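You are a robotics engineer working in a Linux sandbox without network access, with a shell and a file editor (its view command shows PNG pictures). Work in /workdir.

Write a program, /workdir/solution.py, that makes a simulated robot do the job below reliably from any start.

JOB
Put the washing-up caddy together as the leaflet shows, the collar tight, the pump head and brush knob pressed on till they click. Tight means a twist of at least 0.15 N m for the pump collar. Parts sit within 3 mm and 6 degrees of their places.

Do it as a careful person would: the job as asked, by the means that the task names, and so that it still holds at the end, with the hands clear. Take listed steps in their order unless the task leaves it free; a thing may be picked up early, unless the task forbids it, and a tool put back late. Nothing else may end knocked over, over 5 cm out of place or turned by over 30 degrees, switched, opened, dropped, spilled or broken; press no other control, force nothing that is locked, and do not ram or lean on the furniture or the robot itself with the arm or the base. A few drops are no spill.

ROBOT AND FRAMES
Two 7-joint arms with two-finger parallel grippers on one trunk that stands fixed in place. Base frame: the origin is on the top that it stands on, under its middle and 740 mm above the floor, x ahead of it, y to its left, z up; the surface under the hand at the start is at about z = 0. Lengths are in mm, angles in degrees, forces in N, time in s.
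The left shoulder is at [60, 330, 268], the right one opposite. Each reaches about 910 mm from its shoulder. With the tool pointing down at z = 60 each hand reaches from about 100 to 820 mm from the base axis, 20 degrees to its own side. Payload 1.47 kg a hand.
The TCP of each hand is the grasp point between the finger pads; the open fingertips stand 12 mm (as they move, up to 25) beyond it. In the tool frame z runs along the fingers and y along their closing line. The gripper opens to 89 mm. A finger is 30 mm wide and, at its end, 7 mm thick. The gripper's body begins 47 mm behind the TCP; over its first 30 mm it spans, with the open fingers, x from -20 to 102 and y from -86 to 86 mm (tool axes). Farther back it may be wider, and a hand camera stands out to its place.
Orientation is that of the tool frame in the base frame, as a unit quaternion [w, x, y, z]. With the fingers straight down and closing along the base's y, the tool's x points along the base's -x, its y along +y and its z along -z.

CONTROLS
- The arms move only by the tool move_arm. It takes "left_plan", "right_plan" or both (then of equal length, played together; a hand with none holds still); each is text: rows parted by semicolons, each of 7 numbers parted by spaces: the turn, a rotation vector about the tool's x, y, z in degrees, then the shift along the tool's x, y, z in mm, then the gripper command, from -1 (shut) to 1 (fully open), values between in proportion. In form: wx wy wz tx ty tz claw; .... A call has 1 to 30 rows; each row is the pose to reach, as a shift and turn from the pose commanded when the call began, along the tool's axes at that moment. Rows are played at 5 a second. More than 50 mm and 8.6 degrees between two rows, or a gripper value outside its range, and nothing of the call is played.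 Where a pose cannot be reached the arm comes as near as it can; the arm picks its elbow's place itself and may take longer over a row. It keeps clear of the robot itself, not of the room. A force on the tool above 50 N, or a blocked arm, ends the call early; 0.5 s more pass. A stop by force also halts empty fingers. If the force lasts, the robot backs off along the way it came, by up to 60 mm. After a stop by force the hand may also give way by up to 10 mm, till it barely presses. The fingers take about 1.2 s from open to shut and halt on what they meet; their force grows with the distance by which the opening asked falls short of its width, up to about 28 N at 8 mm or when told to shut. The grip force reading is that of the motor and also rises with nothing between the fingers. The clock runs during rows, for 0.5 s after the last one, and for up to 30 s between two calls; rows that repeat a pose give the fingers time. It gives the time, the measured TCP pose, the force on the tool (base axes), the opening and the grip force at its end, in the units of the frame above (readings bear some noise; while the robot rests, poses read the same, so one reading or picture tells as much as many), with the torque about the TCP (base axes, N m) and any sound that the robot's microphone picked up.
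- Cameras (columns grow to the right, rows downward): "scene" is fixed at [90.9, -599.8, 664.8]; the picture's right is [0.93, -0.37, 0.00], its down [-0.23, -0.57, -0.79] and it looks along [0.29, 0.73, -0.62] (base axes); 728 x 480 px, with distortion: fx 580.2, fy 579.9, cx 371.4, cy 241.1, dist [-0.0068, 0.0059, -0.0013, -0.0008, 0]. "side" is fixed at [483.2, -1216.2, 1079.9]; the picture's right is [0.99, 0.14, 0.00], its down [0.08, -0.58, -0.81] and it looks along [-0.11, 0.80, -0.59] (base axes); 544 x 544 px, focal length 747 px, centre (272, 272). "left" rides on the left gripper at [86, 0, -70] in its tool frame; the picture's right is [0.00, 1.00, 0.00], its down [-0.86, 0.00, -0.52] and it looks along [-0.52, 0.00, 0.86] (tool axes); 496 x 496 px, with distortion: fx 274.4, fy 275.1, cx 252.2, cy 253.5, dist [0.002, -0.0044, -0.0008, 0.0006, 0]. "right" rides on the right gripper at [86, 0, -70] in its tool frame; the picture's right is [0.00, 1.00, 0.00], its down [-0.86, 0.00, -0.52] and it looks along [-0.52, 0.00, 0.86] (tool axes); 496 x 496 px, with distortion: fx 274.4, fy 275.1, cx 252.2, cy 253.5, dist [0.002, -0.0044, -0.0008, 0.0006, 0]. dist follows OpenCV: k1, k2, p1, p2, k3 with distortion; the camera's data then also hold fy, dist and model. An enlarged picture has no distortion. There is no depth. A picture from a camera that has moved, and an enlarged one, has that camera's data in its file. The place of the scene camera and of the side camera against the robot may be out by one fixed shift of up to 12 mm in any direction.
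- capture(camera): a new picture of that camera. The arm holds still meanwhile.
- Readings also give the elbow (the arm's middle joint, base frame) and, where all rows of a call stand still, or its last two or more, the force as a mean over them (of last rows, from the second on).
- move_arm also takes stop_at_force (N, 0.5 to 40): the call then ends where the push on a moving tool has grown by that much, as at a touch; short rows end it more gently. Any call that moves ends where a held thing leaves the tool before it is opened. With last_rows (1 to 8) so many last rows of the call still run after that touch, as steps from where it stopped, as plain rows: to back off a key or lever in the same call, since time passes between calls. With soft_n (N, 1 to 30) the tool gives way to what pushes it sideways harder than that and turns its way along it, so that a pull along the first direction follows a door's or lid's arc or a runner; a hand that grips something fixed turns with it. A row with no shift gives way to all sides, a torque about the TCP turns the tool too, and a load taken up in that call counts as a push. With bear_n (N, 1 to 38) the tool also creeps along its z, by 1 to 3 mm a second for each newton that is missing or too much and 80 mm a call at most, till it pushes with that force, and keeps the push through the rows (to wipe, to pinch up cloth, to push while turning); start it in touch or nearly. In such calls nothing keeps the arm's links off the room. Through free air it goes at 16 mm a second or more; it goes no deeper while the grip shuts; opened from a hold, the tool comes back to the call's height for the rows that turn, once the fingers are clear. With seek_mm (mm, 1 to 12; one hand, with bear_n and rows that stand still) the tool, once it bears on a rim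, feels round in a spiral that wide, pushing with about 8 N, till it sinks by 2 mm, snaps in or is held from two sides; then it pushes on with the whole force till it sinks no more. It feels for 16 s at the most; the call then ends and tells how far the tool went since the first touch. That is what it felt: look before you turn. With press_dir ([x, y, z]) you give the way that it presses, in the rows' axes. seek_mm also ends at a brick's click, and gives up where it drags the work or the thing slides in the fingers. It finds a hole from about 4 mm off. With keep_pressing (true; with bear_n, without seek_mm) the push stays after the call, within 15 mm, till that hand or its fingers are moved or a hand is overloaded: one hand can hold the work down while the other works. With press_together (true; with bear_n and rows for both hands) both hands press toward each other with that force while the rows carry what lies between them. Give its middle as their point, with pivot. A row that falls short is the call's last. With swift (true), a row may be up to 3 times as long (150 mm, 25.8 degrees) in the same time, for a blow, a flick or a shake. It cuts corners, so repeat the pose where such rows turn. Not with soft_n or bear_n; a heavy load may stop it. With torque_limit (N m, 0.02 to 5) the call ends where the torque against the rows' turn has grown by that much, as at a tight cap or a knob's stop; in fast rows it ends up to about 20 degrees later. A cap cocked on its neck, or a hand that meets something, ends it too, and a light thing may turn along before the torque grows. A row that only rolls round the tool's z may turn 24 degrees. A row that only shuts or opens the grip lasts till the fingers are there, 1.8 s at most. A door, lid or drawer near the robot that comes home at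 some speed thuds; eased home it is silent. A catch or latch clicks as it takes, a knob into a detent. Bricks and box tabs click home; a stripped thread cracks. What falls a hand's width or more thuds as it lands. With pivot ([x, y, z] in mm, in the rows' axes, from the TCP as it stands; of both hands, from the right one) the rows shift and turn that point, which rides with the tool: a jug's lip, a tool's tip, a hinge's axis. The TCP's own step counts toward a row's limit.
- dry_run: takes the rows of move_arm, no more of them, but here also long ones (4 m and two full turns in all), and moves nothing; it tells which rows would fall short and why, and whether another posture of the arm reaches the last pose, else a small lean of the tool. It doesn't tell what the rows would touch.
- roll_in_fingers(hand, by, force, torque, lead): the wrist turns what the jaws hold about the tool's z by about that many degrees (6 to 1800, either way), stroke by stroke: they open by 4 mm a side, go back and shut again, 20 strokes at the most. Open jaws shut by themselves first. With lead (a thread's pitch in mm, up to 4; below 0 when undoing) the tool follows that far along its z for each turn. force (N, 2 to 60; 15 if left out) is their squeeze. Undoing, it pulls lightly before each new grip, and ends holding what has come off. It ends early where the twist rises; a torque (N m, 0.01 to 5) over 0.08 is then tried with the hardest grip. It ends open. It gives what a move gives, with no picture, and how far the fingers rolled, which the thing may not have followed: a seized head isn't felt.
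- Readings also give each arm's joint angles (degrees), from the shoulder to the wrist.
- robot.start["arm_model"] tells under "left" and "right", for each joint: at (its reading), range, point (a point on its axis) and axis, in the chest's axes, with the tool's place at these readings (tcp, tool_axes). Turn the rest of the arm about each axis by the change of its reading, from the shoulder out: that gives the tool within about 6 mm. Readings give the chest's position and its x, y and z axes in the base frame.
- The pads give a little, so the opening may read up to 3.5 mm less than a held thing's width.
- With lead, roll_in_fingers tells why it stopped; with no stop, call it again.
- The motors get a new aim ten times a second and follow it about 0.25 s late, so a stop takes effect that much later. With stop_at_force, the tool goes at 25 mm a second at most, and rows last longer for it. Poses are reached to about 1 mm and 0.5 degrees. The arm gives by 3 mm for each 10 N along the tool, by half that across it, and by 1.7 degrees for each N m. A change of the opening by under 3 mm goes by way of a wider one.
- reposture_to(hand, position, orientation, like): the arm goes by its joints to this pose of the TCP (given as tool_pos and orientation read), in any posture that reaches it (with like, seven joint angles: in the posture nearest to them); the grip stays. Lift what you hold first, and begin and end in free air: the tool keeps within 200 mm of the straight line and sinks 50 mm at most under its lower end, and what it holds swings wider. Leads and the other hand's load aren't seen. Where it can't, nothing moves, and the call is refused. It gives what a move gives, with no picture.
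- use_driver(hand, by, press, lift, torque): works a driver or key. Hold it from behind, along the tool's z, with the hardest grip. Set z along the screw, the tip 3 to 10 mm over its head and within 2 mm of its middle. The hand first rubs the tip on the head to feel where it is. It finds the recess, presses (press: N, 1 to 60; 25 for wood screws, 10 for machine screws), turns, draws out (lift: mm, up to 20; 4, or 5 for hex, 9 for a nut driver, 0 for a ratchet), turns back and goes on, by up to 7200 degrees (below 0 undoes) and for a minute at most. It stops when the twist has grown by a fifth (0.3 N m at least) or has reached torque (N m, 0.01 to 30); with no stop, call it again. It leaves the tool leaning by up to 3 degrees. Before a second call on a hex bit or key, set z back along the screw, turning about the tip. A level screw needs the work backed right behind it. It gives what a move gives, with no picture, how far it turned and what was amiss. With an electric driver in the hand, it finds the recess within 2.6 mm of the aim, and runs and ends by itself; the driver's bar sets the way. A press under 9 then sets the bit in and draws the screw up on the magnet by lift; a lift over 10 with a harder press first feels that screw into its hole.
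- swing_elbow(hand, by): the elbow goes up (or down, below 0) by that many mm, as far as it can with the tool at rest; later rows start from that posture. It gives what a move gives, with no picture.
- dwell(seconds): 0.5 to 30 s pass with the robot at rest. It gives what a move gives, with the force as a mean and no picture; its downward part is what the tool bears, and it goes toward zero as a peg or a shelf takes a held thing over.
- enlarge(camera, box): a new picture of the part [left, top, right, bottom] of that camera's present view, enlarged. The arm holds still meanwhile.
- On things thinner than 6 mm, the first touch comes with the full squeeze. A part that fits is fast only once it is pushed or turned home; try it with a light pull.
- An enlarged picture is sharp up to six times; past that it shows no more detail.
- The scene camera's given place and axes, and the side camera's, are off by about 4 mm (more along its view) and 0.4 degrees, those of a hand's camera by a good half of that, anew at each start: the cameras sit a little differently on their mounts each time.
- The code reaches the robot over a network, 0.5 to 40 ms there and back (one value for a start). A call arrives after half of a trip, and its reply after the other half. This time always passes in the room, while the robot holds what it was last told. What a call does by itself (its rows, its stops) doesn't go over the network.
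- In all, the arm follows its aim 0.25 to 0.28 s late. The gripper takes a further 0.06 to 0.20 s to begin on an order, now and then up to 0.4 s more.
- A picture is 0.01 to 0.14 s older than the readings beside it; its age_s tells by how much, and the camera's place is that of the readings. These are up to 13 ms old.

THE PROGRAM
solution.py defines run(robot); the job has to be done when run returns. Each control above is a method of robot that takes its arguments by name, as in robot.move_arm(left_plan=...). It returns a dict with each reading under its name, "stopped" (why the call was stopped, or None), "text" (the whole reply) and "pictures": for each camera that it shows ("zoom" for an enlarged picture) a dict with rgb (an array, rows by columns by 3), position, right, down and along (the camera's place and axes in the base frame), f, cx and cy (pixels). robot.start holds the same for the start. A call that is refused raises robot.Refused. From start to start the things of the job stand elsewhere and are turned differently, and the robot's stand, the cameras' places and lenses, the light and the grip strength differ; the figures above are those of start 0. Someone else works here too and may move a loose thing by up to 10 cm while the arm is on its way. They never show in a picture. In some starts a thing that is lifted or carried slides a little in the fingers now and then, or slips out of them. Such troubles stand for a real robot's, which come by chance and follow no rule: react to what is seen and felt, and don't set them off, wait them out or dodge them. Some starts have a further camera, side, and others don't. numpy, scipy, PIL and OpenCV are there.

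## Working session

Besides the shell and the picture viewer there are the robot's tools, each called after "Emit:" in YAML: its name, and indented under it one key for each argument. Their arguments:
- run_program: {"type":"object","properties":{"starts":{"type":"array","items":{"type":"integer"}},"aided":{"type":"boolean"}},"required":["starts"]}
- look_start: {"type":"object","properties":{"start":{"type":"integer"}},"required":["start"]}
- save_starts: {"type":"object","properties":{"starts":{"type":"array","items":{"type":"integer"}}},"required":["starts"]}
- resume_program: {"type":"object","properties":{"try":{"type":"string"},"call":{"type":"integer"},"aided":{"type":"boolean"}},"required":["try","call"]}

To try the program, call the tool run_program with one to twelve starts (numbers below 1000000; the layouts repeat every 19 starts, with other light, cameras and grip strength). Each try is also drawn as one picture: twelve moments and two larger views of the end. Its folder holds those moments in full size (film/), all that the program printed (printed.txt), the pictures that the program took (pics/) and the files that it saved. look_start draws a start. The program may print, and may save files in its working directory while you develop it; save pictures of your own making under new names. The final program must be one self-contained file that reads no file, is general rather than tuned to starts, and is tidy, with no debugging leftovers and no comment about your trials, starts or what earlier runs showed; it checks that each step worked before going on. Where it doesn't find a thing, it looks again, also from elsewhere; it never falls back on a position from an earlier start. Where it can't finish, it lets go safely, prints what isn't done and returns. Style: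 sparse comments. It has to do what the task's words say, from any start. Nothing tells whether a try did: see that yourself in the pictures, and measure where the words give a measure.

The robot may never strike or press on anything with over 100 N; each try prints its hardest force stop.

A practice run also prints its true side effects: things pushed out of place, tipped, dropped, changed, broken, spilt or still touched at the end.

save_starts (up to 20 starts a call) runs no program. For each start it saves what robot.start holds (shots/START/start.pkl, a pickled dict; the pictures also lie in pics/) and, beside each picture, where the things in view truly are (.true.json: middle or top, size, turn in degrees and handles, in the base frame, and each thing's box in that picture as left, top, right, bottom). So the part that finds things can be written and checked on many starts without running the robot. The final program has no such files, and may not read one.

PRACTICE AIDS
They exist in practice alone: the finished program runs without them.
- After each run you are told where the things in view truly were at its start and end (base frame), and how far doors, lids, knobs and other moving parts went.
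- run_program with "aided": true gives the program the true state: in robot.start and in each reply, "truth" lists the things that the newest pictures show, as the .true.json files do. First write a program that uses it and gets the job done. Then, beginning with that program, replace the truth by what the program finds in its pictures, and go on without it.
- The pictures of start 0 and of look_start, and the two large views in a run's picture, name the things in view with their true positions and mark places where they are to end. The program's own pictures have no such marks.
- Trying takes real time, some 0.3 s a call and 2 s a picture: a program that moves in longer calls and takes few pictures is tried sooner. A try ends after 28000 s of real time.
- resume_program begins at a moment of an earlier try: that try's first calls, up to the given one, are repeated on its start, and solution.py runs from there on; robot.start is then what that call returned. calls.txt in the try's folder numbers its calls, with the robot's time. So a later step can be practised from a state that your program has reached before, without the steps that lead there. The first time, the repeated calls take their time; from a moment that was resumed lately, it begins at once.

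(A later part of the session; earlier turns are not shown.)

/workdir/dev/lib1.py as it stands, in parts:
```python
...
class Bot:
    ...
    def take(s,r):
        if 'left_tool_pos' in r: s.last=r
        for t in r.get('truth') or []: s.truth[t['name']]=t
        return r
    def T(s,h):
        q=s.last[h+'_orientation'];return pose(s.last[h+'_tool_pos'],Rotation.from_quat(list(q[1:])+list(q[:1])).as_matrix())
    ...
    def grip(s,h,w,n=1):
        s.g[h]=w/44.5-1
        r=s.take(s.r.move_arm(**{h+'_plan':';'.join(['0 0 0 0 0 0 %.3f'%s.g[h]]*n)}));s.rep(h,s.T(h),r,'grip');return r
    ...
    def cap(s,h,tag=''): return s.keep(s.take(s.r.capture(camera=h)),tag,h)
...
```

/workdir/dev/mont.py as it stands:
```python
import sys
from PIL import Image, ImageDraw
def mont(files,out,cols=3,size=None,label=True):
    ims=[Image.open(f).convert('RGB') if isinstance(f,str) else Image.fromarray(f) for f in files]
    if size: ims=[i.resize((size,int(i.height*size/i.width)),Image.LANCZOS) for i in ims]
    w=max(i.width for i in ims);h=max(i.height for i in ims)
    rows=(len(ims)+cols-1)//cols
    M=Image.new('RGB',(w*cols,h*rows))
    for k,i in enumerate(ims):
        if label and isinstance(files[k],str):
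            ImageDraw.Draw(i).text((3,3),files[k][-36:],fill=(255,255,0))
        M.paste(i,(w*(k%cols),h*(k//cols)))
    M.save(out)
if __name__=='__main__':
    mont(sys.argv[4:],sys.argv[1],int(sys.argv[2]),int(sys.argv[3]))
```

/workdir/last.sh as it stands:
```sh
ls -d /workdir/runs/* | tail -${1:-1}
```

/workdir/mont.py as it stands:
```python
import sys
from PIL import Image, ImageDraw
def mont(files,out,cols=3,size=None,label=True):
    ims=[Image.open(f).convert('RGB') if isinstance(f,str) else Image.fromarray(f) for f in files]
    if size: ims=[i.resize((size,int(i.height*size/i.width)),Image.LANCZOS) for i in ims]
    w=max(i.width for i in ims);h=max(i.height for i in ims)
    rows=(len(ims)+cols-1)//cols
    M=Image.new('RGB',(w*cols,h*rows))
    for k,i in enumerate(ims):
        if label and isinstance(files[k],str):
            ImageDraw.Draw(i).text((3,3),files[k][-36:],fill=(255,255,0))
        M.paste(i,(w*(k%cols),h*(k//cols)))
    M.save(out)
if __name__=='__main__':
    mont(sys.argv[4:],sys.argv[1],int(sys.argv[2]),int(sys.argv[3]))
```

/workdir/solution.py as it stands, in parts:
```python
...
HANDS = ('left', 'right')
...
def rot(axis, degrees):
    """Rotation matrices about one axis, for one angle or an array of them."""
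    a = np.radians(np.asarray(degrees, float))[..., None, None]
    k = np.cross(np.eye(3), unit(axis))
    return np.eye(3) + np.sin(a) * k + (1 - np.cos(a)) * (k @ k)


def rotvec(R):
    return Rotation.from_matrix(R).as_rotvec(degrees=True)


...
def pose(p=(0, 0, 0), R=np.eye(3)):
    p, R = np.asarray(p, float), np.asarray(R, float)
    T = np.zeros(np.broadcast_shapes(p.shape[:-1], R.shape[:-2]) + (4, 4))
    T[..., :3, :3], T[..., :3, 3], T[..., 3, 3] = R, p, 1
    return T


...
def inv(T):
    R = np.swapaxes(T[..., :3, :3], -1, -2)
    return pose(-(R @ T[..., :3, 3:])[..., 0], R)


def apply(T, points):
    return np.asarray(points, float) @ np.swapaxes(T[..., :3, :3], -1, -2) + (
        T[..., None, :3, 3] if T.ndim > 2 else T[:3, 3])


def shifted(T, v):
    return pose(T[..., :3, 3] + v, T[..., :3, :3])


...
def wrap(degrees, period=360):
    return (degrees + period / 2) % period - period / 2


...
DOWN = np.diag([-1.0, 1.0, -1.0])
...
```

Emit:
run_program:
  starts: [1]
  aided: true

```text
start 1: the program ran to its end; ended at 128 s after 57 calls; force stops 0; side effects: none; picture: runs/009_start1/film.png
truly, at the start (base frame, mm): caddy base middle [217.0, -26.0, 18.0], turned -170.0 degrees; square soap bottle middle [338.0, 326.0, 62.0], turned -179.0 degrees; soap pump middle [360.0, 230.0, 74.0], turned -90.0 degrees; sponge grate middle [236.0, -219.0, 40.0], turned -86.0 degrees; brush head middle [313.0, -174.0, 44.0], turned -86.0 degrees; cloth rail middle [381.0, -209.0, 67.0], turned 4.0 degrees; pump collar middle [253.0, 193.0, 23.0], turned 91.0 degrees; pump head middle [307.0, 268.0, 26.0], turned 172.0 degrees; brush knob middle [319.0, -253.0, 43.0], turned -86.0 degrees; rail packing middle [301.0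, -214.0, 12.0], turned -86.0 degrees; leaflet middle [548.0, 72.0, 133.0], turned -94.0 degrees; yellow baby t-shirt middle [373.0, -429.0, 23.0], its own corners (two of the hem, then the upper outer ends) [[429.0, -478.0, 35.0], [277.0, -480.0, 2.0], [359.0, -334.0, 1.0], [448.0, -461.0, 27.0]], the middle of its top edge [440.0, -475.0, 2.0], 25% lying open; pump packing middle [305.0, 270.0, 24.0], turned -90.0 degrees
truly, at the end (base frame, mm): caddy base middle [217.0, -26.0, 18.0], turned -170.0 degrees; square soap bottle middle [294.0, -3.0, 59.0], turned -170.0 degrees; soap pump middle [295.0, -3.0, 77.0], turned -96.0 degrees; sponge grate middle [236.0, -219.0, 40.0], turned -86.0 degrees; brush head middle [313.0, -174.0, 44.0], turned -86.0 degrees; cloth rail middle [381.0, -209.0, 67.0], turned 4.0 degrees; pump collar middle [294.0, -3.0, 106.0], turned -117.0 degrees; pump head middle [285.0, -3.0, 136.0], turned -180.0 degrees; brush knob middle [319.0, -253.0, 43.0], turned -86.0 degrees; leaflet middle [548.0, 72.0, 133.0], turned -94.0 degrees; yellow baby t-shirt middle [373.0, -429.0, 23.0], its own corners (two of the hem, then the upper outer ends) [[429.0, -478.0, 35.0], [277.0, -480.0, 2.0], [359.0, -334.0, 1.0], [448.0, -461.0, 27.0]], the middle of its top edge [440.0, -475.0, 2.0], 25% lying open; rail packing middle [301.0, -214.0, 12.0], turned -86.0 degrees; pump packing middle [305.0, 270.0, 24.0], turned -90.0 degrees
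0.04, 0.01]
right_torque: [-0.02, -0.01, 0.01]
right_width: 88.6
right_finger_force: 0.0
right_joint angles: [66.8, -44.8, -44.9, 123.7, -29.9, 91.2, -149.2]
right_elbow: [24.5, -508.4, 500.9]
chest position: [0.1, 0.1, 267.9]
chest axes: [[1.0, 0.0, 0.0], [0.0, 1.0, 0.0], [0.0, 0.0, 1.0]]
fingers rolled: 930.0
strokes: 6
l  t 110.3 err [ 0.43 -1.25 -0.7 ] [-0.34 -0.11  0.34] None [0.8, 0.7, 0.2] 48.0 0.0 []
l grip t 111.4 err [0. 0. 0.] [0. 0. 0.] None [-0.5, -0.5, 0.2] 40.1 0.1 []
l  t 113.5 err [2.49 2.22 0.1 ] [ 0.01  0.11 -0.26] None [1.2, -0.2, -0.1] 40.1 0.0 []
l  t 115.1 err [-0.11  0.52  2.3 ] [ 0.14  0.34 -0.15] None [0.9, -0.2, -0.5] 40.1 0.1 []
l grip t 116.4 err [0. 0. 0.] [0. 0. 0.] None [0.0, 0.4, 0.0] 22.1 28.1 []
l  t 117.9 err [-3.71 -0.08  0.3 ] [-0.01 -0.11 -0.26] None [0.2, -0.3, 0.5] 21.8 28.1 []
l  t 120.0 err [ 0.63 -0.55 -2.  ] [-0.22 -0.13 -0.02] None [0.0, -0.3, -0.1] 21.8 28.0 []
l  t 120.9 err [1.03 0.35 1.4 ] [ 0.02 -0.23 -0.02] None [-0.2, -0.6, 0.0] 21.8 27.8 []
l down t 122.6 err [ 1.23 -0.45 23.5 ] [ 0.12 -0.1   0.1 ] stopped in row 6 (left hand): the force on the tool changed by as much as was asked; the commanded pose now lies on the row's line, as far along as the tool got [-1.1, 0.5, -1.2] 21.8 27.5 ["stopped in row 6 (left hand): the force on the tool changed by as much as was asked; the commanded pose now lies on the row's line, as far along as the tool got"]
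   z [295.4  -3.4 163.5]
l down t 124.4 err [ 0.03 -0.75 16.1 ] [-0.09 -0.24  0.1 ] stopped in row 6 (left hand): the force on the tool changed by as much as was asked; the commanded pose now lies on the row's line, as far along as the tool got [-0.9, 0.0, -0.6] 21.8 28.3 ['heard: snap', "stopped in row 6 (left hand): the force on the tool changed by as much as was asked; the commanded pose now lies on the row's line, as far along as the tool got"]
   z [294.2  -3.7 156.1]
l down t 125.7 err [ 0.73 -0.65 15.7 ] [ 0.09  0.24 -0.02] stopped in row 4 (left hand): the force on the tool changed by as much as was asked; the commanded pose now lies on the row's line, as far along as the tool got [-1.4, 0.8, 1.3] 21.8 27.8 ["stopped in row 4 (left hand): the force on the tool changed by as much as was asked; the commanded pose now lies on the row's line, as far along as the tool got"]
   z [294.9  -3.6 155.7]
l grip t 126.9 err [0. 0. 0.] [0. 0. 0.] None [-0.2, 0.0, -0.1] 40.3 0.1 []
l  t 128.0 err [-2.07  0.65 -0.5 ] [0.09 0.24 0.1 ] None [-0.9, 0.3, -0.3] 40.3 0.0 []
```

```bash
cd /workdir; cut -c1-220 runs/009_start1/printed.txt | grep -v '^right_\|^chest'; cat runs/009_start1/calls.txt | head -5;  python3 mont.py v/a.png 5 380 runs/009_start1/pics/0*[1-9]_left.png runs/009_start1/pics/010_left.png
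```

```text
r  t 1.2 err [ 0.6 -0.1 -0.3] [ 0.23 -0.11  0.11] None [0.7, 1.1, 0.4] 88.6 0.1 []
l  t 3.6 err [-0.5 -0.4  1.1] [ 0.23  0.23 -0.08] None [-0.5, 0.6, 0.6] 89.1 0.1 []
l  t 5.0 err [-0.4 -0.8  0.1] [-0.35  0.23 -0.08] None [-0.6, -0.5, 0.7] 89.1 0.1 []
l grip t 7.8 err [0. 0. 0.] [0. 0. 0.] None [-0.8, -0.6, 3.0] 51.7 27.2 []
l  t 9.1 err [-2.1  1.2  0.6] [-0.11 -0.34  0.03] None [0.2, 0.5, -0.3] 51.7 27.8 []
l  t 11.3 err [ 3.43  0.95 -2.6 ] [0.2  0.36 0.21] None [0.0, -0.8, 0.3] 51.7 27.2 []
l  t 12.5 err [ 1.43 -0.45  1.  ] [-0.24  0.09 -0.13] None [-0.2, 0.7, -0.4] 51.7 27.5 []
l down t 13.9 err [ 0.53 -0.15 32.4 ] [-0.13  0.22 -0.13] stopped in row 4 (left hand): the force on the tool changed by as much as was asked; the commanded pose now lies on the row's line, as far along as the tool got [
   z [294.7  -3.1 117.4]
l grip t 15.2 err [0. 0. 0.] [0. 0. 0.] None [0.3, 0.7, 0.2] 75.1 0.0 []
l  t 16.5 err [-2.07  1.85  0.4 ] [-0.09 -0.24 -0.02] None [0.0, -0.5, -0.1] 75.1 0.0 []
l grip t 18.1 err [0. 0. 0.] [0. 0. 0.] None [0.3, -0.1, 0.3] 29.3 0.0 []
l  t 19.9 err [-2.  -0.3  0.3] [0.11 0.   0.23] None [-0.2, -0.3, 0.3] 29.3 0.1 []
l  t 21.0 err [ 3.5  1.  -1. ] [-0.11  0.23  0.11] None [0.3, -0.1, -0.9] 29.3 0.0 []
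l grip t 22.4 err [0. 0. 0.] [0. 0. 0.] None [0.5, 1.3, -0.4] 12.2 27.7 []
l  t 23.7 err [ 0.2 -0.8  1.4] [ 0.11 -0.23  0.11] None [0.2, 0.2, -0.6] 12.2 27.8 []
l  t 26.2 err [-2.17  0.65 -0.9 ] [ 0.23 -0.11 -0.46] None [-0.2, -0.3, 0.4] 12.2 27.3 []
l  t 28.0 err [-0.57 -0.25  0.3 ] [-0.11  0.23  0.11] None [0.6, -0.1, 0.3] 12.2 27.8 []
l down t 30.8 err [ 0.33 -0.55 16.8 ] [ 0.   -0.11  0.11] stopped in row 11 (left hand): the force on the tool changed by as much as was asked; the commanded pose now lies on the row's line, as far along as the tool got 
   z [294.5  -3.5 136.8]
l grip t 32.1 err [0. 0. 0.] [0. 0. 0.] None [0.7, 0.0, -0.5] 29.9 0.0 []
l  t 33.2 err [-0.57  1.15  1.2 ] [-0.11 -0.11  0.  ] None [0.2, 0.3, -0.1] 29.9 0.1 []
l grip t 34.4 err [0. 0. 0.] [0. 0. 0.] None [0.0, 0.0, 1.0] 48.0 0.1 []
l  t 35.9 err [-2.   0.7 -2.3] [-0.34  0.11 -0.11] None [0.0, -0.2, 0.0] 48.0 0.0 []
l  t 37.4 err [1.8 0.1 1.2] [ 0.46  0.11 -0.11] None [-0.2, 0.3, -0.7] 48.0 0.1 []
l grip t 38.7 err [0. 0. 0.] [0. 0. 0.] None [-0.5, -0.1, -0.7] 31.7 28.0 []
l  t 40.3 err [2.2 0.7 0.6] [ 0.34 -0.11 -0.11] None [-0.2, -0.4, -0.2] 31.7 28.1 []
l  t 42.5 err [-0.27  0.85 -0.5 ] [ 0.11 -0.11  0.46] None [0.1, 1.0, 0.5] 31.7 27.8 []
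l  t 44.2 err [ 0.13 -1.05  0.8 ] [-0.23  0.34 -0.11] None [0.5, -0.5, 0.4] 31.7 27.7 []
l down t 46.9 err [-0.27 -0.75 28.1 ] [-0.23 -0.23 -0.11] stopped in row 11 (left hand): the force on the tool changed by as much as was asked; the commanded pose now lies on the row's line, as far along as the tool got 
   z [293.9  -3.7 138.1]
time_s: 109.0
left_tool_pos: [293.8, -2.8, 132.6]
left_orientation: [-0.007, 0.261, 0.965, 0.004]
left_force: [-0.4, 0.8, 0.0]
left_mean force: [-0.05, 0.06, -0.2]
left_torque: [-0.03, 0.0, -0.03]
left_width: 48.0
left_finger_force: 0.1
left_joint angles: [38.3, -3.6, 16.4, 137.6, 1.7, 46.6, -156.7]
left_elbow: [76.4, 300.0, 563.9]
fingers rolled: 930.0
strokes: 6
l  t 110.3 err [ 0.43 -1.25 -0.7 ] [-0.34 -0.11  0.34] None [0.8, 0.7, 0.2] 48.0 0.0 []
l grip t 111.4 err [0. 0. 0.] [0. 0. 0.] None [-0.5, -0.5, 0.2] 40.1 0.1 []
l  t 113.5 err [2.49 2.22 0.1 ] [ 0.01  0.11 -0.26] None [1.2, -0.2, -0.1] 40.1 0.0 []
l  t 115.1 err [-0.11  0.52  2.3 ] [ 0.14  0.34 -0.15] None [0.9, -0.2, -0.5] 40.1 0.1 []
l grip t 116.4 err [0. 0. 0.] [0. 0. 0.] None [0.0, 0.4, 0.0] 22.1 28.1 []
l  t 117.9 err [-3.71 -0.08  0.3 ] [-0.01 -0.11 -0.26] None [0.2, -0.3, 0.5] 21.8 28.1 []
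l  t 120.0 err [ 0.63 -0.55 -2.  ] [-0.22 -0.13 -0.02] None [0.0, -0.3, -0.1] 21.8 28.0 []
l  t 120.9 err [1.03 0.35 1.4 ] [ 0.02 -0.23 -0.02] None [-0.2, -0.6, 0.0] 21.8 27.8 []
l down t 122.6 err [ 1.23 -0.45 23.5 ] [ 0.12 -0.1   0.1 ] stopped in row 6 (left hand): the force on the tool changed by as much as was asked; the commanded pose now lies on the row's line, as far along as the tool got 
   z [295.4  -3.4 163.5]
l down t 124.4 err [ 0.03 -0.75 16.1 ] [-0.09 -0.24  0.1 ] stopped in row 6 (left hand): the force on the tool changed by as much as was asked; the commanded pose now lies on the row's line, as far along as the tool got 
   z [294.2  -3.7 156.1]
l down t 125.7 err [ 0.73 -0.65 15.7 ] [ 0.09  0.24 -0.02] stopped in row 4 (left hand): the force on the tool changed by as much as was asked; the commanded pose now lies on the row's line, as far along as the tool got 
   z [294.9  -3.6 155.7]
l grip t 126.9 err [0. 0. 0.] [0. 0. 0.] None [-0.2, 0.0, -0.1] 40.3 0.1 []
l  t 128.0 err [-2.07  0.65 -0.5 ] [0.09 0.24 0.1 ] None [-0.9, 0.3, -0.3] 40.3 0.0 []
1 1.2 s move_arm
2 3.6 s move_arm
3 3.6 s capture
4 5.0 s move_arm
5 7.8 s move_arm
```

View /workdir/v/a.png

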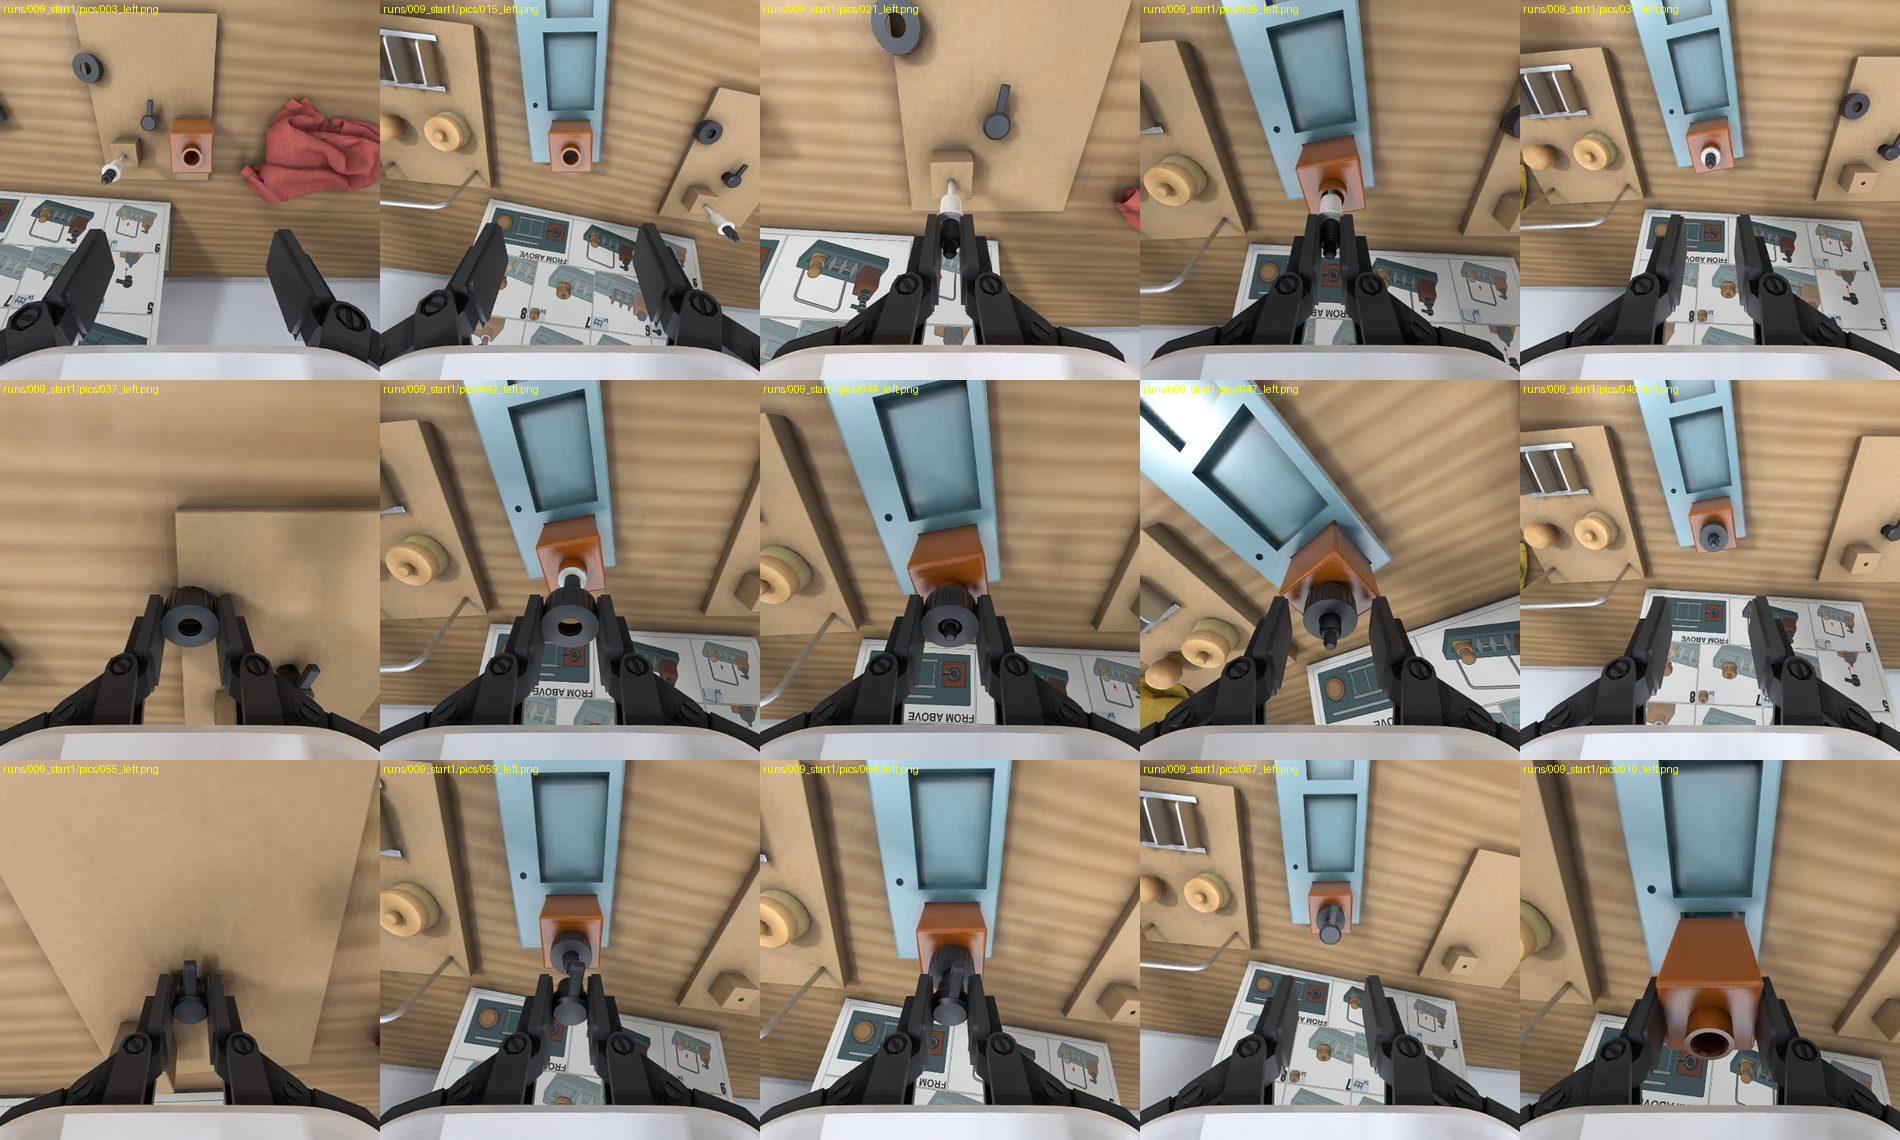

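```bash
cd /workdir
cat > dev/lib2.py <<'E'
class Bot2(Bot):
    def __init__(s,robot):
        Bot.__init__(s,robot); s.aim={h:s.T(h) for h in HANDS}
    def go(s,h,T):
        ok=Bot.go(s,h,T)
        if ok: s.aim[h]=T
        return ok
    def rep(s,h,T,r,tag=''):
        if tag: print(h[0],tag,'err',s.T(h)[:3,3]-T[:3,3],rotvec(s.T(h)[:3,:3]@T[:3,:3].T),'z %.1f'%s.T(h)[2,3],r[h+'_force'],r[h+'_width'],[l[:200] for l in r['text'].split('\n') if not l.startswith(('left_','right_','chest','time_s','head pan'))],[k for k in r if not k.startswith(('left_','right_','chest','time_s','head pan','text','stopped','pictures','truth'))])
    def move(s,h,T,g=None,step=45,astep=8,hold=0,tag='',**kw):
        T0=s.aim[h]
        D=inv(T0)@T;w=rotvec(D[:3,:3]);d=D[:3,3]
        n=max(1,int(np.ceil(max(np.linalg.norm(w)/astep,np.linalg.norm(d)/step))))
        rows=[np.r_[w*k/n,d*k/n,np.clip(s.g[h],-1,1)] for k in list(range(1,n+1))+[n]*hold]
        r=s.take(s.r.move_arm(**{h+'_plan':';'.join(' '.join('%.4f'%x for x in r) for r in rows)},**kw))
        s.rep(h,T,r,tag)
        s.aim[h]=T
        if r['stopped']: s.aim[h]=shifted(T,Z*(s.T(h)[2,3]-T[2,3]))
        if 'soft_n' in kw or 'bear_n' in kw: s.aim[h]=pose(s.T(h)[:3,3],T[:3,:3])
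        return r
def D(p,yaw): return pose(p,rot(Z,yaw)@DOWN)
E
cat > dev/e2.py <<'E'
def run(robot):
    b=Bot2(robot);t=b.truth
    def C(n): return np.array(t[n]['centre'],float)
    B=pose([*C('caddy base')[:2],0],rot(Z,t['caddy base']['yaw']))
    h='right'
    b.move('left',D([400,330,330],0));b.go(h,D([330,-200,300],0))
    def over(p,yaw,z=220,**k): b.move(h,D([p[0],p[1],z],yaw),**k)
    def down(p,yaw,z,f=8,**k): return b.move(h,D([p[0],p[1],z],yaw),step=4,stop_at_force=f,tag='down',**k)
    yb=wrap(t['caddy base']['yaw'],180)
    p=C('sponge grate');y=t['sponge grate']['yaw']+90;q=apply(B,[0,-9.3,0])
    b.grip(h,20);over(p,y);over(p,y,24+36,tag='at');b.grip(h,0);b.cap(h);over(p,y,150)
    over(q,yb+90,150);over(q,yb+90,36+40,tag='hover');b.cap(h);down(q,yb+90,36+10);b.cap(h);b.grip(h,20);over(q,yb+90,150);b.cap(h)
    p=C('brush head');q=apply(B,[80,-9.3,0])
    over(q,30,150);b.grip(h,66);over(p,0,150);over(p,0,24+42,tag='at');b.grip(h,0);b.cap(h);over(p,0,150)
    over(q,60,150);over(q,60,42+40,tag='hover');b.cap(h);down(q,60,42+10);b.cap(h);b.grip(h,66);over(q,60,150);b.cap(h)
    p=C('brush knob');b.grip(h,54)
    over(p,0,150);over(p,0,24+36,tag='at');b.grip(h,0);b.cap(h);over(p,0,170)
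    over(q,60,170);over(q,60,36+75,tag='hover');b.cap(h);down(q,60,36+40,6);b.cap(h);down(q,60,36+40,15);down(q,60,36+40,30);b.cap(h);b.grip(h,54);over(q,60,170);b.cap(h)
    p=C('cloth rail');y=t['cloth rail']['yaw']+90;q=apply(B,[30,37.7,0]);b.grip(h,24)
    over(q,60,240);over(p,y,240);over(p,y,127+14,tag='at');b.grip(h,0);b.cap(h);over(p,y,260);b.cap(h)
    over(q,yb,260);over(q,yb,137+42,tag='hover');b.cap(h);down(q,yb,137+5,5);b.cap(h)
    b.move(h,b.aim[h],hold=2,bear_n=10,seek_mm=4,tag='seek');b.cap(h)
    b.grip(h,24);over(q,yb,260);b.cap(h)
E
cat src/10* src/20* dev/lib1.py dev/lib2.py dev/e2.py > solution.py
```

```text
(no output)
```

Emit:
run_program:
  starts: [1]
  aided: true

```text
start 1: the program ran to its end; ended at 84 s after 66 calls; force stops 0; side effects: none; picture: runs/010_start1/film.png
truly, at the start (base frame, mm): caddy base middle [217.0, -26.0, 18.0], turned -170.0 degrees; square soap bottle middle [338.0, 326.0, 62.0], turned -179.0 degrees; soap pump middle [360.0, 230.0, 74.0], turned -90.0 degrees; sponge grate middle [236.0, -219.0, 40.0], turned -86.0 degrees; brush head middle [313.0, -174.0, 44.0], turned -86.0 degrees; cloth rail middle [381.0, -209.0, 67.0], turned 4.0 degrees; pump collar middle [253.0, 193.0, 23.0], turned 91.0 degrees; pump head middle [307.0, 268.0, 26.0], turned 172.0 degrees; brush knob middle [319.0, -253.0, 43.0], turned -86.0 degrees; rail packing middle [301.0, -214.0, 12.0], turned -86.0 degrees; leaflet middle [548.0, 72.0, 133.0], turned -94.0 degrees; yellow baby t-shirt middle [373.0, -429.0, 23.0], its own corners (two of the hem, then the upper outer ends) [[429.0, -478.0, 35.0], [277.0, -480.0, 2.0], [359.0, -334.0, 1.0], [448.0, -461.0, 27.0]], the middle of its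 top edge [440.0, -475.0, 2.0], 25% lying open; pump packing middle [305.0, 270.0, 24.0], turned -90.0 degrees
truly, at the end (base frame, mm): caddy base middle [217.0, -26.0, 18.0], turned -170.0 degrees; square soap bottle middle [338.0, 326.0, 62.0], turned -179.0 degrees; soap pump middle [360.0, 230.0, 74.0], turned -90.0 degrees; sponge grate middle [215.0, -17.0, 44.0], turned 10.0 degrees; brush head middle [326.0, -189.0, 44.0], turned -56.0 degrees; cloth rail middle [381.0, -209.0, 67.0], turned 4.0 degrees; pump collar middle [253.0, 193.0, 23.0], turned 91.0 degrees; pump head middle [307.0, 268.0, 26.0], turned 172.0 degrees; brush knob middle [319.0, -253.0, 43.0], turned -86.0 degrees; leaflet middle [548.0, 72.0, 133.0], turned -94.0 degrees; rail packing middle [301.0, -214.0, 12.0], turned -86.0 degrees; pump packing middle [305.0, 270.0, 24.0], turned -90.0 degrees; red baby t-shirt middle [373.0, 517.0, 20.0], its own corners (two of the hem, then the upper outer ends) [[329.0, 538.0, 1.0], [361.0, 534.0, 2.0], [311.0, 547.0, 3.0], [403.0, 463.0, 1.0]], the middle of its top edge [380.0, 586.0, 2.0], 28% lying open
out the tool's z of: [360.0, -70.0]"] ["right joints allow a turn about the tool's z of"]
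r down err [ 145.   -115.67    0.6 ] [  0.06  -0.1  -49.09] z 76.6 [-1.0, -1.0, -1.2] 0.1 ["right joints allow a turn about the tool's z of: [360.0, -70.0]"] ["right joints allow a turn about the tool's z of"]
r down err [ 144.8  -115.37    0.7 ] [  0.12  -0.2  -49.09] z 76.7 [0.1, -0.7, 0.2] 0.1 ["right joints allow a turn about the tool's z of: [360.0, -70.0]"] ["right joints allow a turn about the tool's z of"]
r down err [ 144.9  -115.37    0.8 ] [  0.12  -0.2  -49.09] z 76.8 [-0.5, 0.3, -0.3] 0.1 ["right joints allow a turn about the tool's z of: [360.0, -70.0]"] ["right joints allow a turn about the tool's z of"]
r grip err [0. 0. 0.] [0. 0. 0.] z 76.8 [-0.5, -0.7, 0.5] 53.4 ["right joints allow a turn about the tool's z of: [360.0, -70.0]"] ["right joints allow a turn about the tool's z of"]
r grip err [0. 0. 0.] [0. 0. 0.] z 171.7 [0.7, -0.2, -0.9] 23.3 ["right joints allow a turn about the tool's z of: [360.0, -80.0]"] ["right joints allow a turn about the tool's z of"]
r at err [ -73.3 -238.    65.6] [  0.25  -0.07 -49.33] z 206.6 [-0.1, 0.2, 0.5] 23.3 ['right hand out of reach, approached as far as the arm can: row 2 (row 2: joint 2, 7 at its end (1 is at the shoulder); short by 31.0 mm and 0.0 degrees)', "right joints allow a turn about the tool's z of: [360.0, 0.0]"] ['right hand out of reach, approached as far as the arm can', "right joints allow a turn about the tool's z of"]
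r grip err [0. 0. 0.] [0. 0. 0.] z 206.8 [0.2, -0.8, 0.4] 0.0 ["right joints allow a turn about the tool's z of: [360.0, 0.0]"] ["right joints allow a turn about the tool's z of"]
r hover err [  97.3  -144.26   63.3 ] [  0.     0.   -49.15] z 242.3 [0.3, 1.0, 0.6] 0.0 ["right joints allow a turn about the tool's z of: [340.0, -140.0]"] ["right joints allow a turn about the tool's z of"]
r down err [  97.1  -145.46   64.4 ] [ -0.12  -0.01 -49.26] z 206.4 [-0.9, 0.9, -0.4] 0.0 ["right joints allow a turn about the tool's z of: [340.0, -130.0]"] ["right joints allow a turn about the tool's z of"]
r seek err [  96.8  -145.26  -16.2 ] [  0.     0.   -49.15] z 125.8 [-0.1, 0.3, 0.2] 0.0 ["right joints allow a turn about the tool's z of: [340.0, -110.0]"] ["right joints allow a turn about the tool's z of"]
r grip err [0. 0. 0.] [0. 0. 0.] z 125.8 [0.0, -0.2, -1.4] 23.9 ["right joints allow a turn about the tool's z of: [340.0, -110.0]"] ["right joints allow a turn about the tool's z of"]
```

```bash
cd /workdir; R=$(./last.sh); cut -c1-330 $R/printed.txt | grep -v ' grip '; python3 mont.py v/a.png 6 320 $R/pics/0*_right.png
```

```text
r go err [ 0.   0.  -0.5] [-0.11 -0.34  0.11] z 299.5 [-0.2, 0.8, 0.5] 88.6 [] []
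    q [  49.  -38.  -17.  136.  -11.   80. -143.] [-0.33 -0.17  0.35  0.29 -0.05 -0.31 -0.1 ] fk [-0.01  0.09  0.04]
r at err [ 2.8  1.9 -1.2] [0.11 0.   0.01] z 58.8 [0.6, -0.5, -0.3] 19.8 ["right joints allow a turn about the tool's z of: [220.0, -70.0]"] ["right joints allow a turn about the tool's z of"]
r hover err [-0.29 -1.16  0.3 ] [ 0.16  0.01 -0.02] z 76.3 [0.0, -0.4, -1.0] 2.9 ["right joints allow a turn about the tool's z of: [360.0, -10.0]"] ["right joints allow a turn about the tool's z of"]
r down err [ 0.21 -0.36 23.7 ] [ 0.16  0.01 -0.02] z 69.7 [-1.1, 0.0, 0.1] 2.9 ["right joints allow a turn about the tool's z of: [360.0, -10.0]", "stopped in row 4 (right hand): the force on the tool changed by as much as was asked; the commanded pose now lies on the row's line, as far along as the tool got"] ["right joints all
r at err [1.1 0.5 0. ] [-0.11  0.23  0.  ] z 66.0 [0.6, -0.7, -0.1] 66.4 ["right joints allow a turn about the tool's z of: [320.0, -80.0]"] ["right joints allow a turn about the tool's z of"]
r hover err [ 142.8  -113.97    1.9 ] [ -0.16   0.04 -48.86] z 83.9 [0.1, 0.2, -0.1] 0.0 ["right joints allow a turn about the tool's z of: [320.0, -70.0]"] ["right joints allow a turn about the tool's z of"]
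r down err [ 143.6  -115.67    0.4 ] [  0.06  -0.1  -48.86] z 52.4 [0.9, 0.7, -0.8] 0.0 ["right joints allow a turn about the tool's z of: [320.0, -70.0]"] ["right joints allow a turn about the tool's z of"]
r at err [ -87.8 -176.8    1. ] [  0.     0.35 -49.03] z 61.0 [0.0, 1.0, -0.1] 54.0 ["right joints allow a turn about the tool's z of: [320.0, -60.0]"] ["right joints allow a turn about the tool's z of"]
r hover err [ 145.6  -116.07   -0.9 ] [  0.06  -0.1  -49.09] z 110.1 [-0.1, 0.1, -0.6] 0.1 ["right joints allow a turn about the tool's z of: [360.0, -70.0]"] ["right joints allow a turn about the tool's z of"]
r down err [ 145.   -115.67    0.6 ] [  0.06  -0.1  -49.09] z 76.6 [-1.0, -1.0, -1.2] 0.1 ["right joints allow a turn about the tool's z of: [360.0, -70.0]"] ["right joints allow a turn about the tool's z of"]
r down err [ 144.8  -115.37    0.7 ] [  0.12  -0.2  -49.09] z 76.7 [0.1, -0.7, 0.2] 0.1 ["right joints allow a turn about the tool's z of: [360.0, -70.0]"] ["right joints allow a turn about the tool's z of"]
r down err [ 144.9  -115.37    0.8 ] [  0.12  -0.2  -49.09] z 76.8 [-0.5, 0.3, -0.3] 0.1 ["right joints allow a turn about the tool's z of: [360.0, -70.0]"] ["right joints allow a turn about the tool's z of"]
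r at err [ -73.3 -238.    65.6] [  0.25  -0.07 -49.33] z 206.6 [-0.1, 0.2, 0.5] 23.3 ['right hand out of reach, approached as far as the arm can: row 2 (row 2: joint 2, 7 at its end (1 is at the shoulder); short by 31.0 mm and 0.0 degrees)', "right joints allow a turn about the tool's z of: [360.0, 0.0]"] ['right hand out of rea
r hover err [  97.3  -144.26   63.3 ] [  0.     0.   -49.15] z 242.3 [0.3, 1.0, 0.6] 0.0 ["right joints allow a turn about the tool's z of: [340.0, -140.0]"] ["right joints allow a turn about the tool's z of"]
r down err [  97.1  -145.46   64.4 ] [ -0.12  -0.01 -49.26] z 206.4 [-0.9, 0.9, -0.4] 0.0 ["right joints allow a turn about the tool's z of: [340.0, -130.0]"] ["right joints allow a turn about the tool's z of"]
r seek err [  96.8  -145.26  -16.2 ] [  0.     0.   -49.15] z 125.8 [-0.1, 0.3, 0.2] 0.0 ["right joints allow a turn about the tool's z of: [340.0, -110.0]"] ["right joints allow a turn about the tool's z of"]
```

View /workdir/v/a.png

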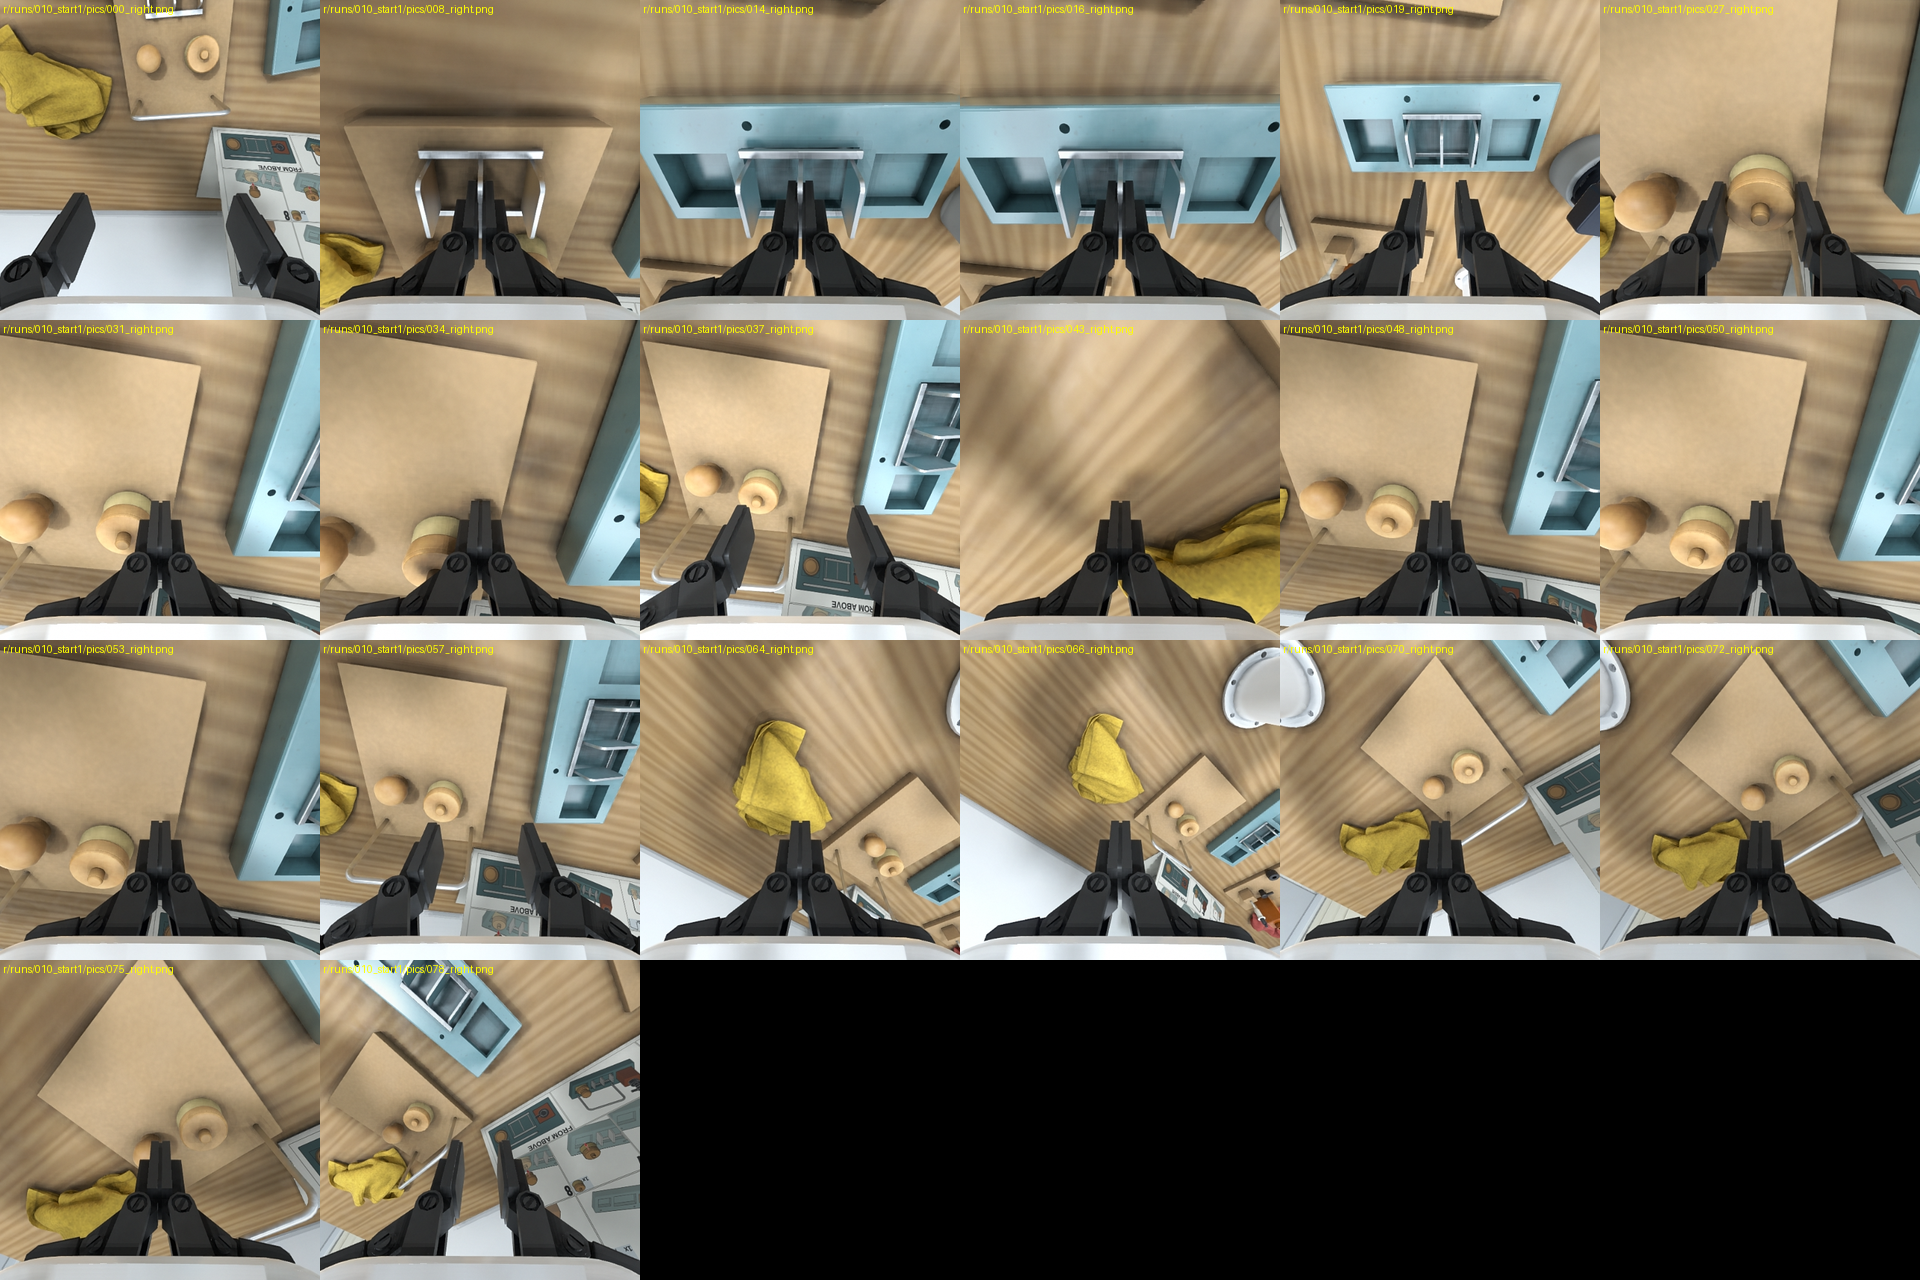

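```bash
cd /workdir; R=$(./last.sh); cut -c1-110 $R/printed.txt | head -16; sed -n 15,32p $R/calls.txt; ls $R
cat > dev/e3.py <<'E'
def run(robot):
    b=Bot2(robot);h='right';out=[]
    b.move('left',D([400,330,330],0));b.go(h,D([330,-200,300],0))
    def mv(T,**k):
        r=b.move(h,T,**k);e=np.r_[b.T(h)[:3,3]-T[:3,3],rotvec(b.T(h)[:3,:3]@T[:3,:3].T)];print(T[:3,3],e,r['time_s'])
    for k in range(4):
        mv(D([330,-200,160],0));mv(D([330,-200,300],0))
    print('dwell');b.take(robot.dwell(seconds=2));print(b.T(h)[:3,3])
    for k in range(4):
        mv(D([250,-20,300],30));mv(D([330,-200,300],0))
    print('slow')
    for k in range(3):
        mv(D([330,-200,160],0),step=10);mv(D([330,-200,300],0),step=10)
    print('hold')
    for k in range(3):
        mv(D([330,-200,160],0),hold=3);mv(D([330,-200,300],0),hold=3)
    print('still')
    for k in range(3): mv(D([330,-200,300],0))
    print('small')
    for k in range(6): mv(D([330,-200,300-3*k],0))
    for k in range(4):
        b.go(h,D([330,-200,300-k*20],0));mv(D([330,-200,300-k*20],0));mv(D([330,-200,160],0))
E
cat src/10* src/20* dev/lib1.py dev/lib2.py dev/e3.py > solution.py
```

```text
r go err [ 0.   0.  -0.5] [-0.11 -0.34  0.11] z 299.5 [-0.2, 0.8, 0.5] 88.6 [] []
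    q [  49.  -38.  -17.  136.  -11.   80. -143.] [-0.33 -0.17  0.35  0.29 -0.05 -0.31 -0.1 ] fk [-0.01  0.09 
r grip err [0. 0. 0.] [0. 0. 0.] z 300.0 [0.4, -0.1, -0.2] 19.8 ["right joints allow a turn about the tool's z
r at err [ 2.8  1.9 -1.2] [0.11 0.   0.01] z 58.8 [0.6, -0.5, -0.3] 19.8 ["right joints allow a turn about the
r grip err [0. 0. 0.] [0. 0. 0.] z 58.7 [0.9, 0.5, 0.6] 2.9 ["right joints allow a turn about the tool's z of:
r hover err [-0.29 -1.16  0.3 ] [ 0.16  0.01 -0.02] z 76.3 [0.0, -0.4, -1.0] 2.9 ["right joints allow a turn a
r down err [ 0.21 -0.36 23.7 ] [ 0.16  0.01 -0.02] z 69.7 [-1.1, 0.0, 0.1] 2.9 ["right joints allow a turn abo
r grip err [0. 0. 0.] [0. 0. 0.] z 69.7 [0.8, 0.6, -0.6] 19.8 ["right joints allow a turn about the tool's z o
r grip err [0. 0. 0.] [0. 0. 0.] z 149.8 [-0.6, 0.2, 0.7] 66.4 ["right joints allow a turn about the tool's z 
r at err [1.1 0.5 0. ] [-0.11  0.23  0.  ] z 66.0 [0.6, -0.7, -0.1] 66.4 ["right joints allow a turn about the
r grip err [0. 0. 0.] [0. 0. 0.] z 66.2 [0.1, -0.1, -0.3] 46.6 ["right joints allow a turn about the tool's z 
r hover err [ 142.8  -113.97    1.9 ] [ -0.16   0.04 -48.86] z 83.9 [0.1, 0.2, -0.1] 0.0 ["right joints allow 
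r down err [ 143.6  -115.67    0.4 ] [  0.06  -0.1  -48.86] z 52.4 [0.9, 0.7, -0.8] 0.0 ["right joints allow a
r grip err [0. 0. 0.] [0. 0. 0.] z 52.4 [-0.1, 0.3, 1.1] 65.9 ["right joints allow a turn about the tool's z o
r grip err [0. 0. 0.] [0. 0. 0.] z 150.5 [0.5, -0.4, 0.7] 54.0 ["right joints allow a turn about the tool's z 
r at err [ -87.8 -176.8    1. ] [  0.     0.35 -49.03] z 61.0 [0.0, 1.0, -0.1] 54.0 ["right joints allow a tur
15 19.6 s move_arm
16 19.6 s capture
17 21.9 s move_arm
18 23.5 s move_arm
19 25.2 s move_arm
20 26.1 s move_arm
21 27.9 s move_arm
22 27.9 s capture
23 28.9 s move_arm
24 29.9 s move_arm
25 30.9 s move_arm
26 30.9 s capture
27 33.0 s move_arm
28 33.0 s capture
29 34.7 s move_arm
30 35.8 s move_arm
31 35.9 s capture
32 37.0 s move_arm
calls.txt
film
film.png
pics
printed.txt
solution.py
```

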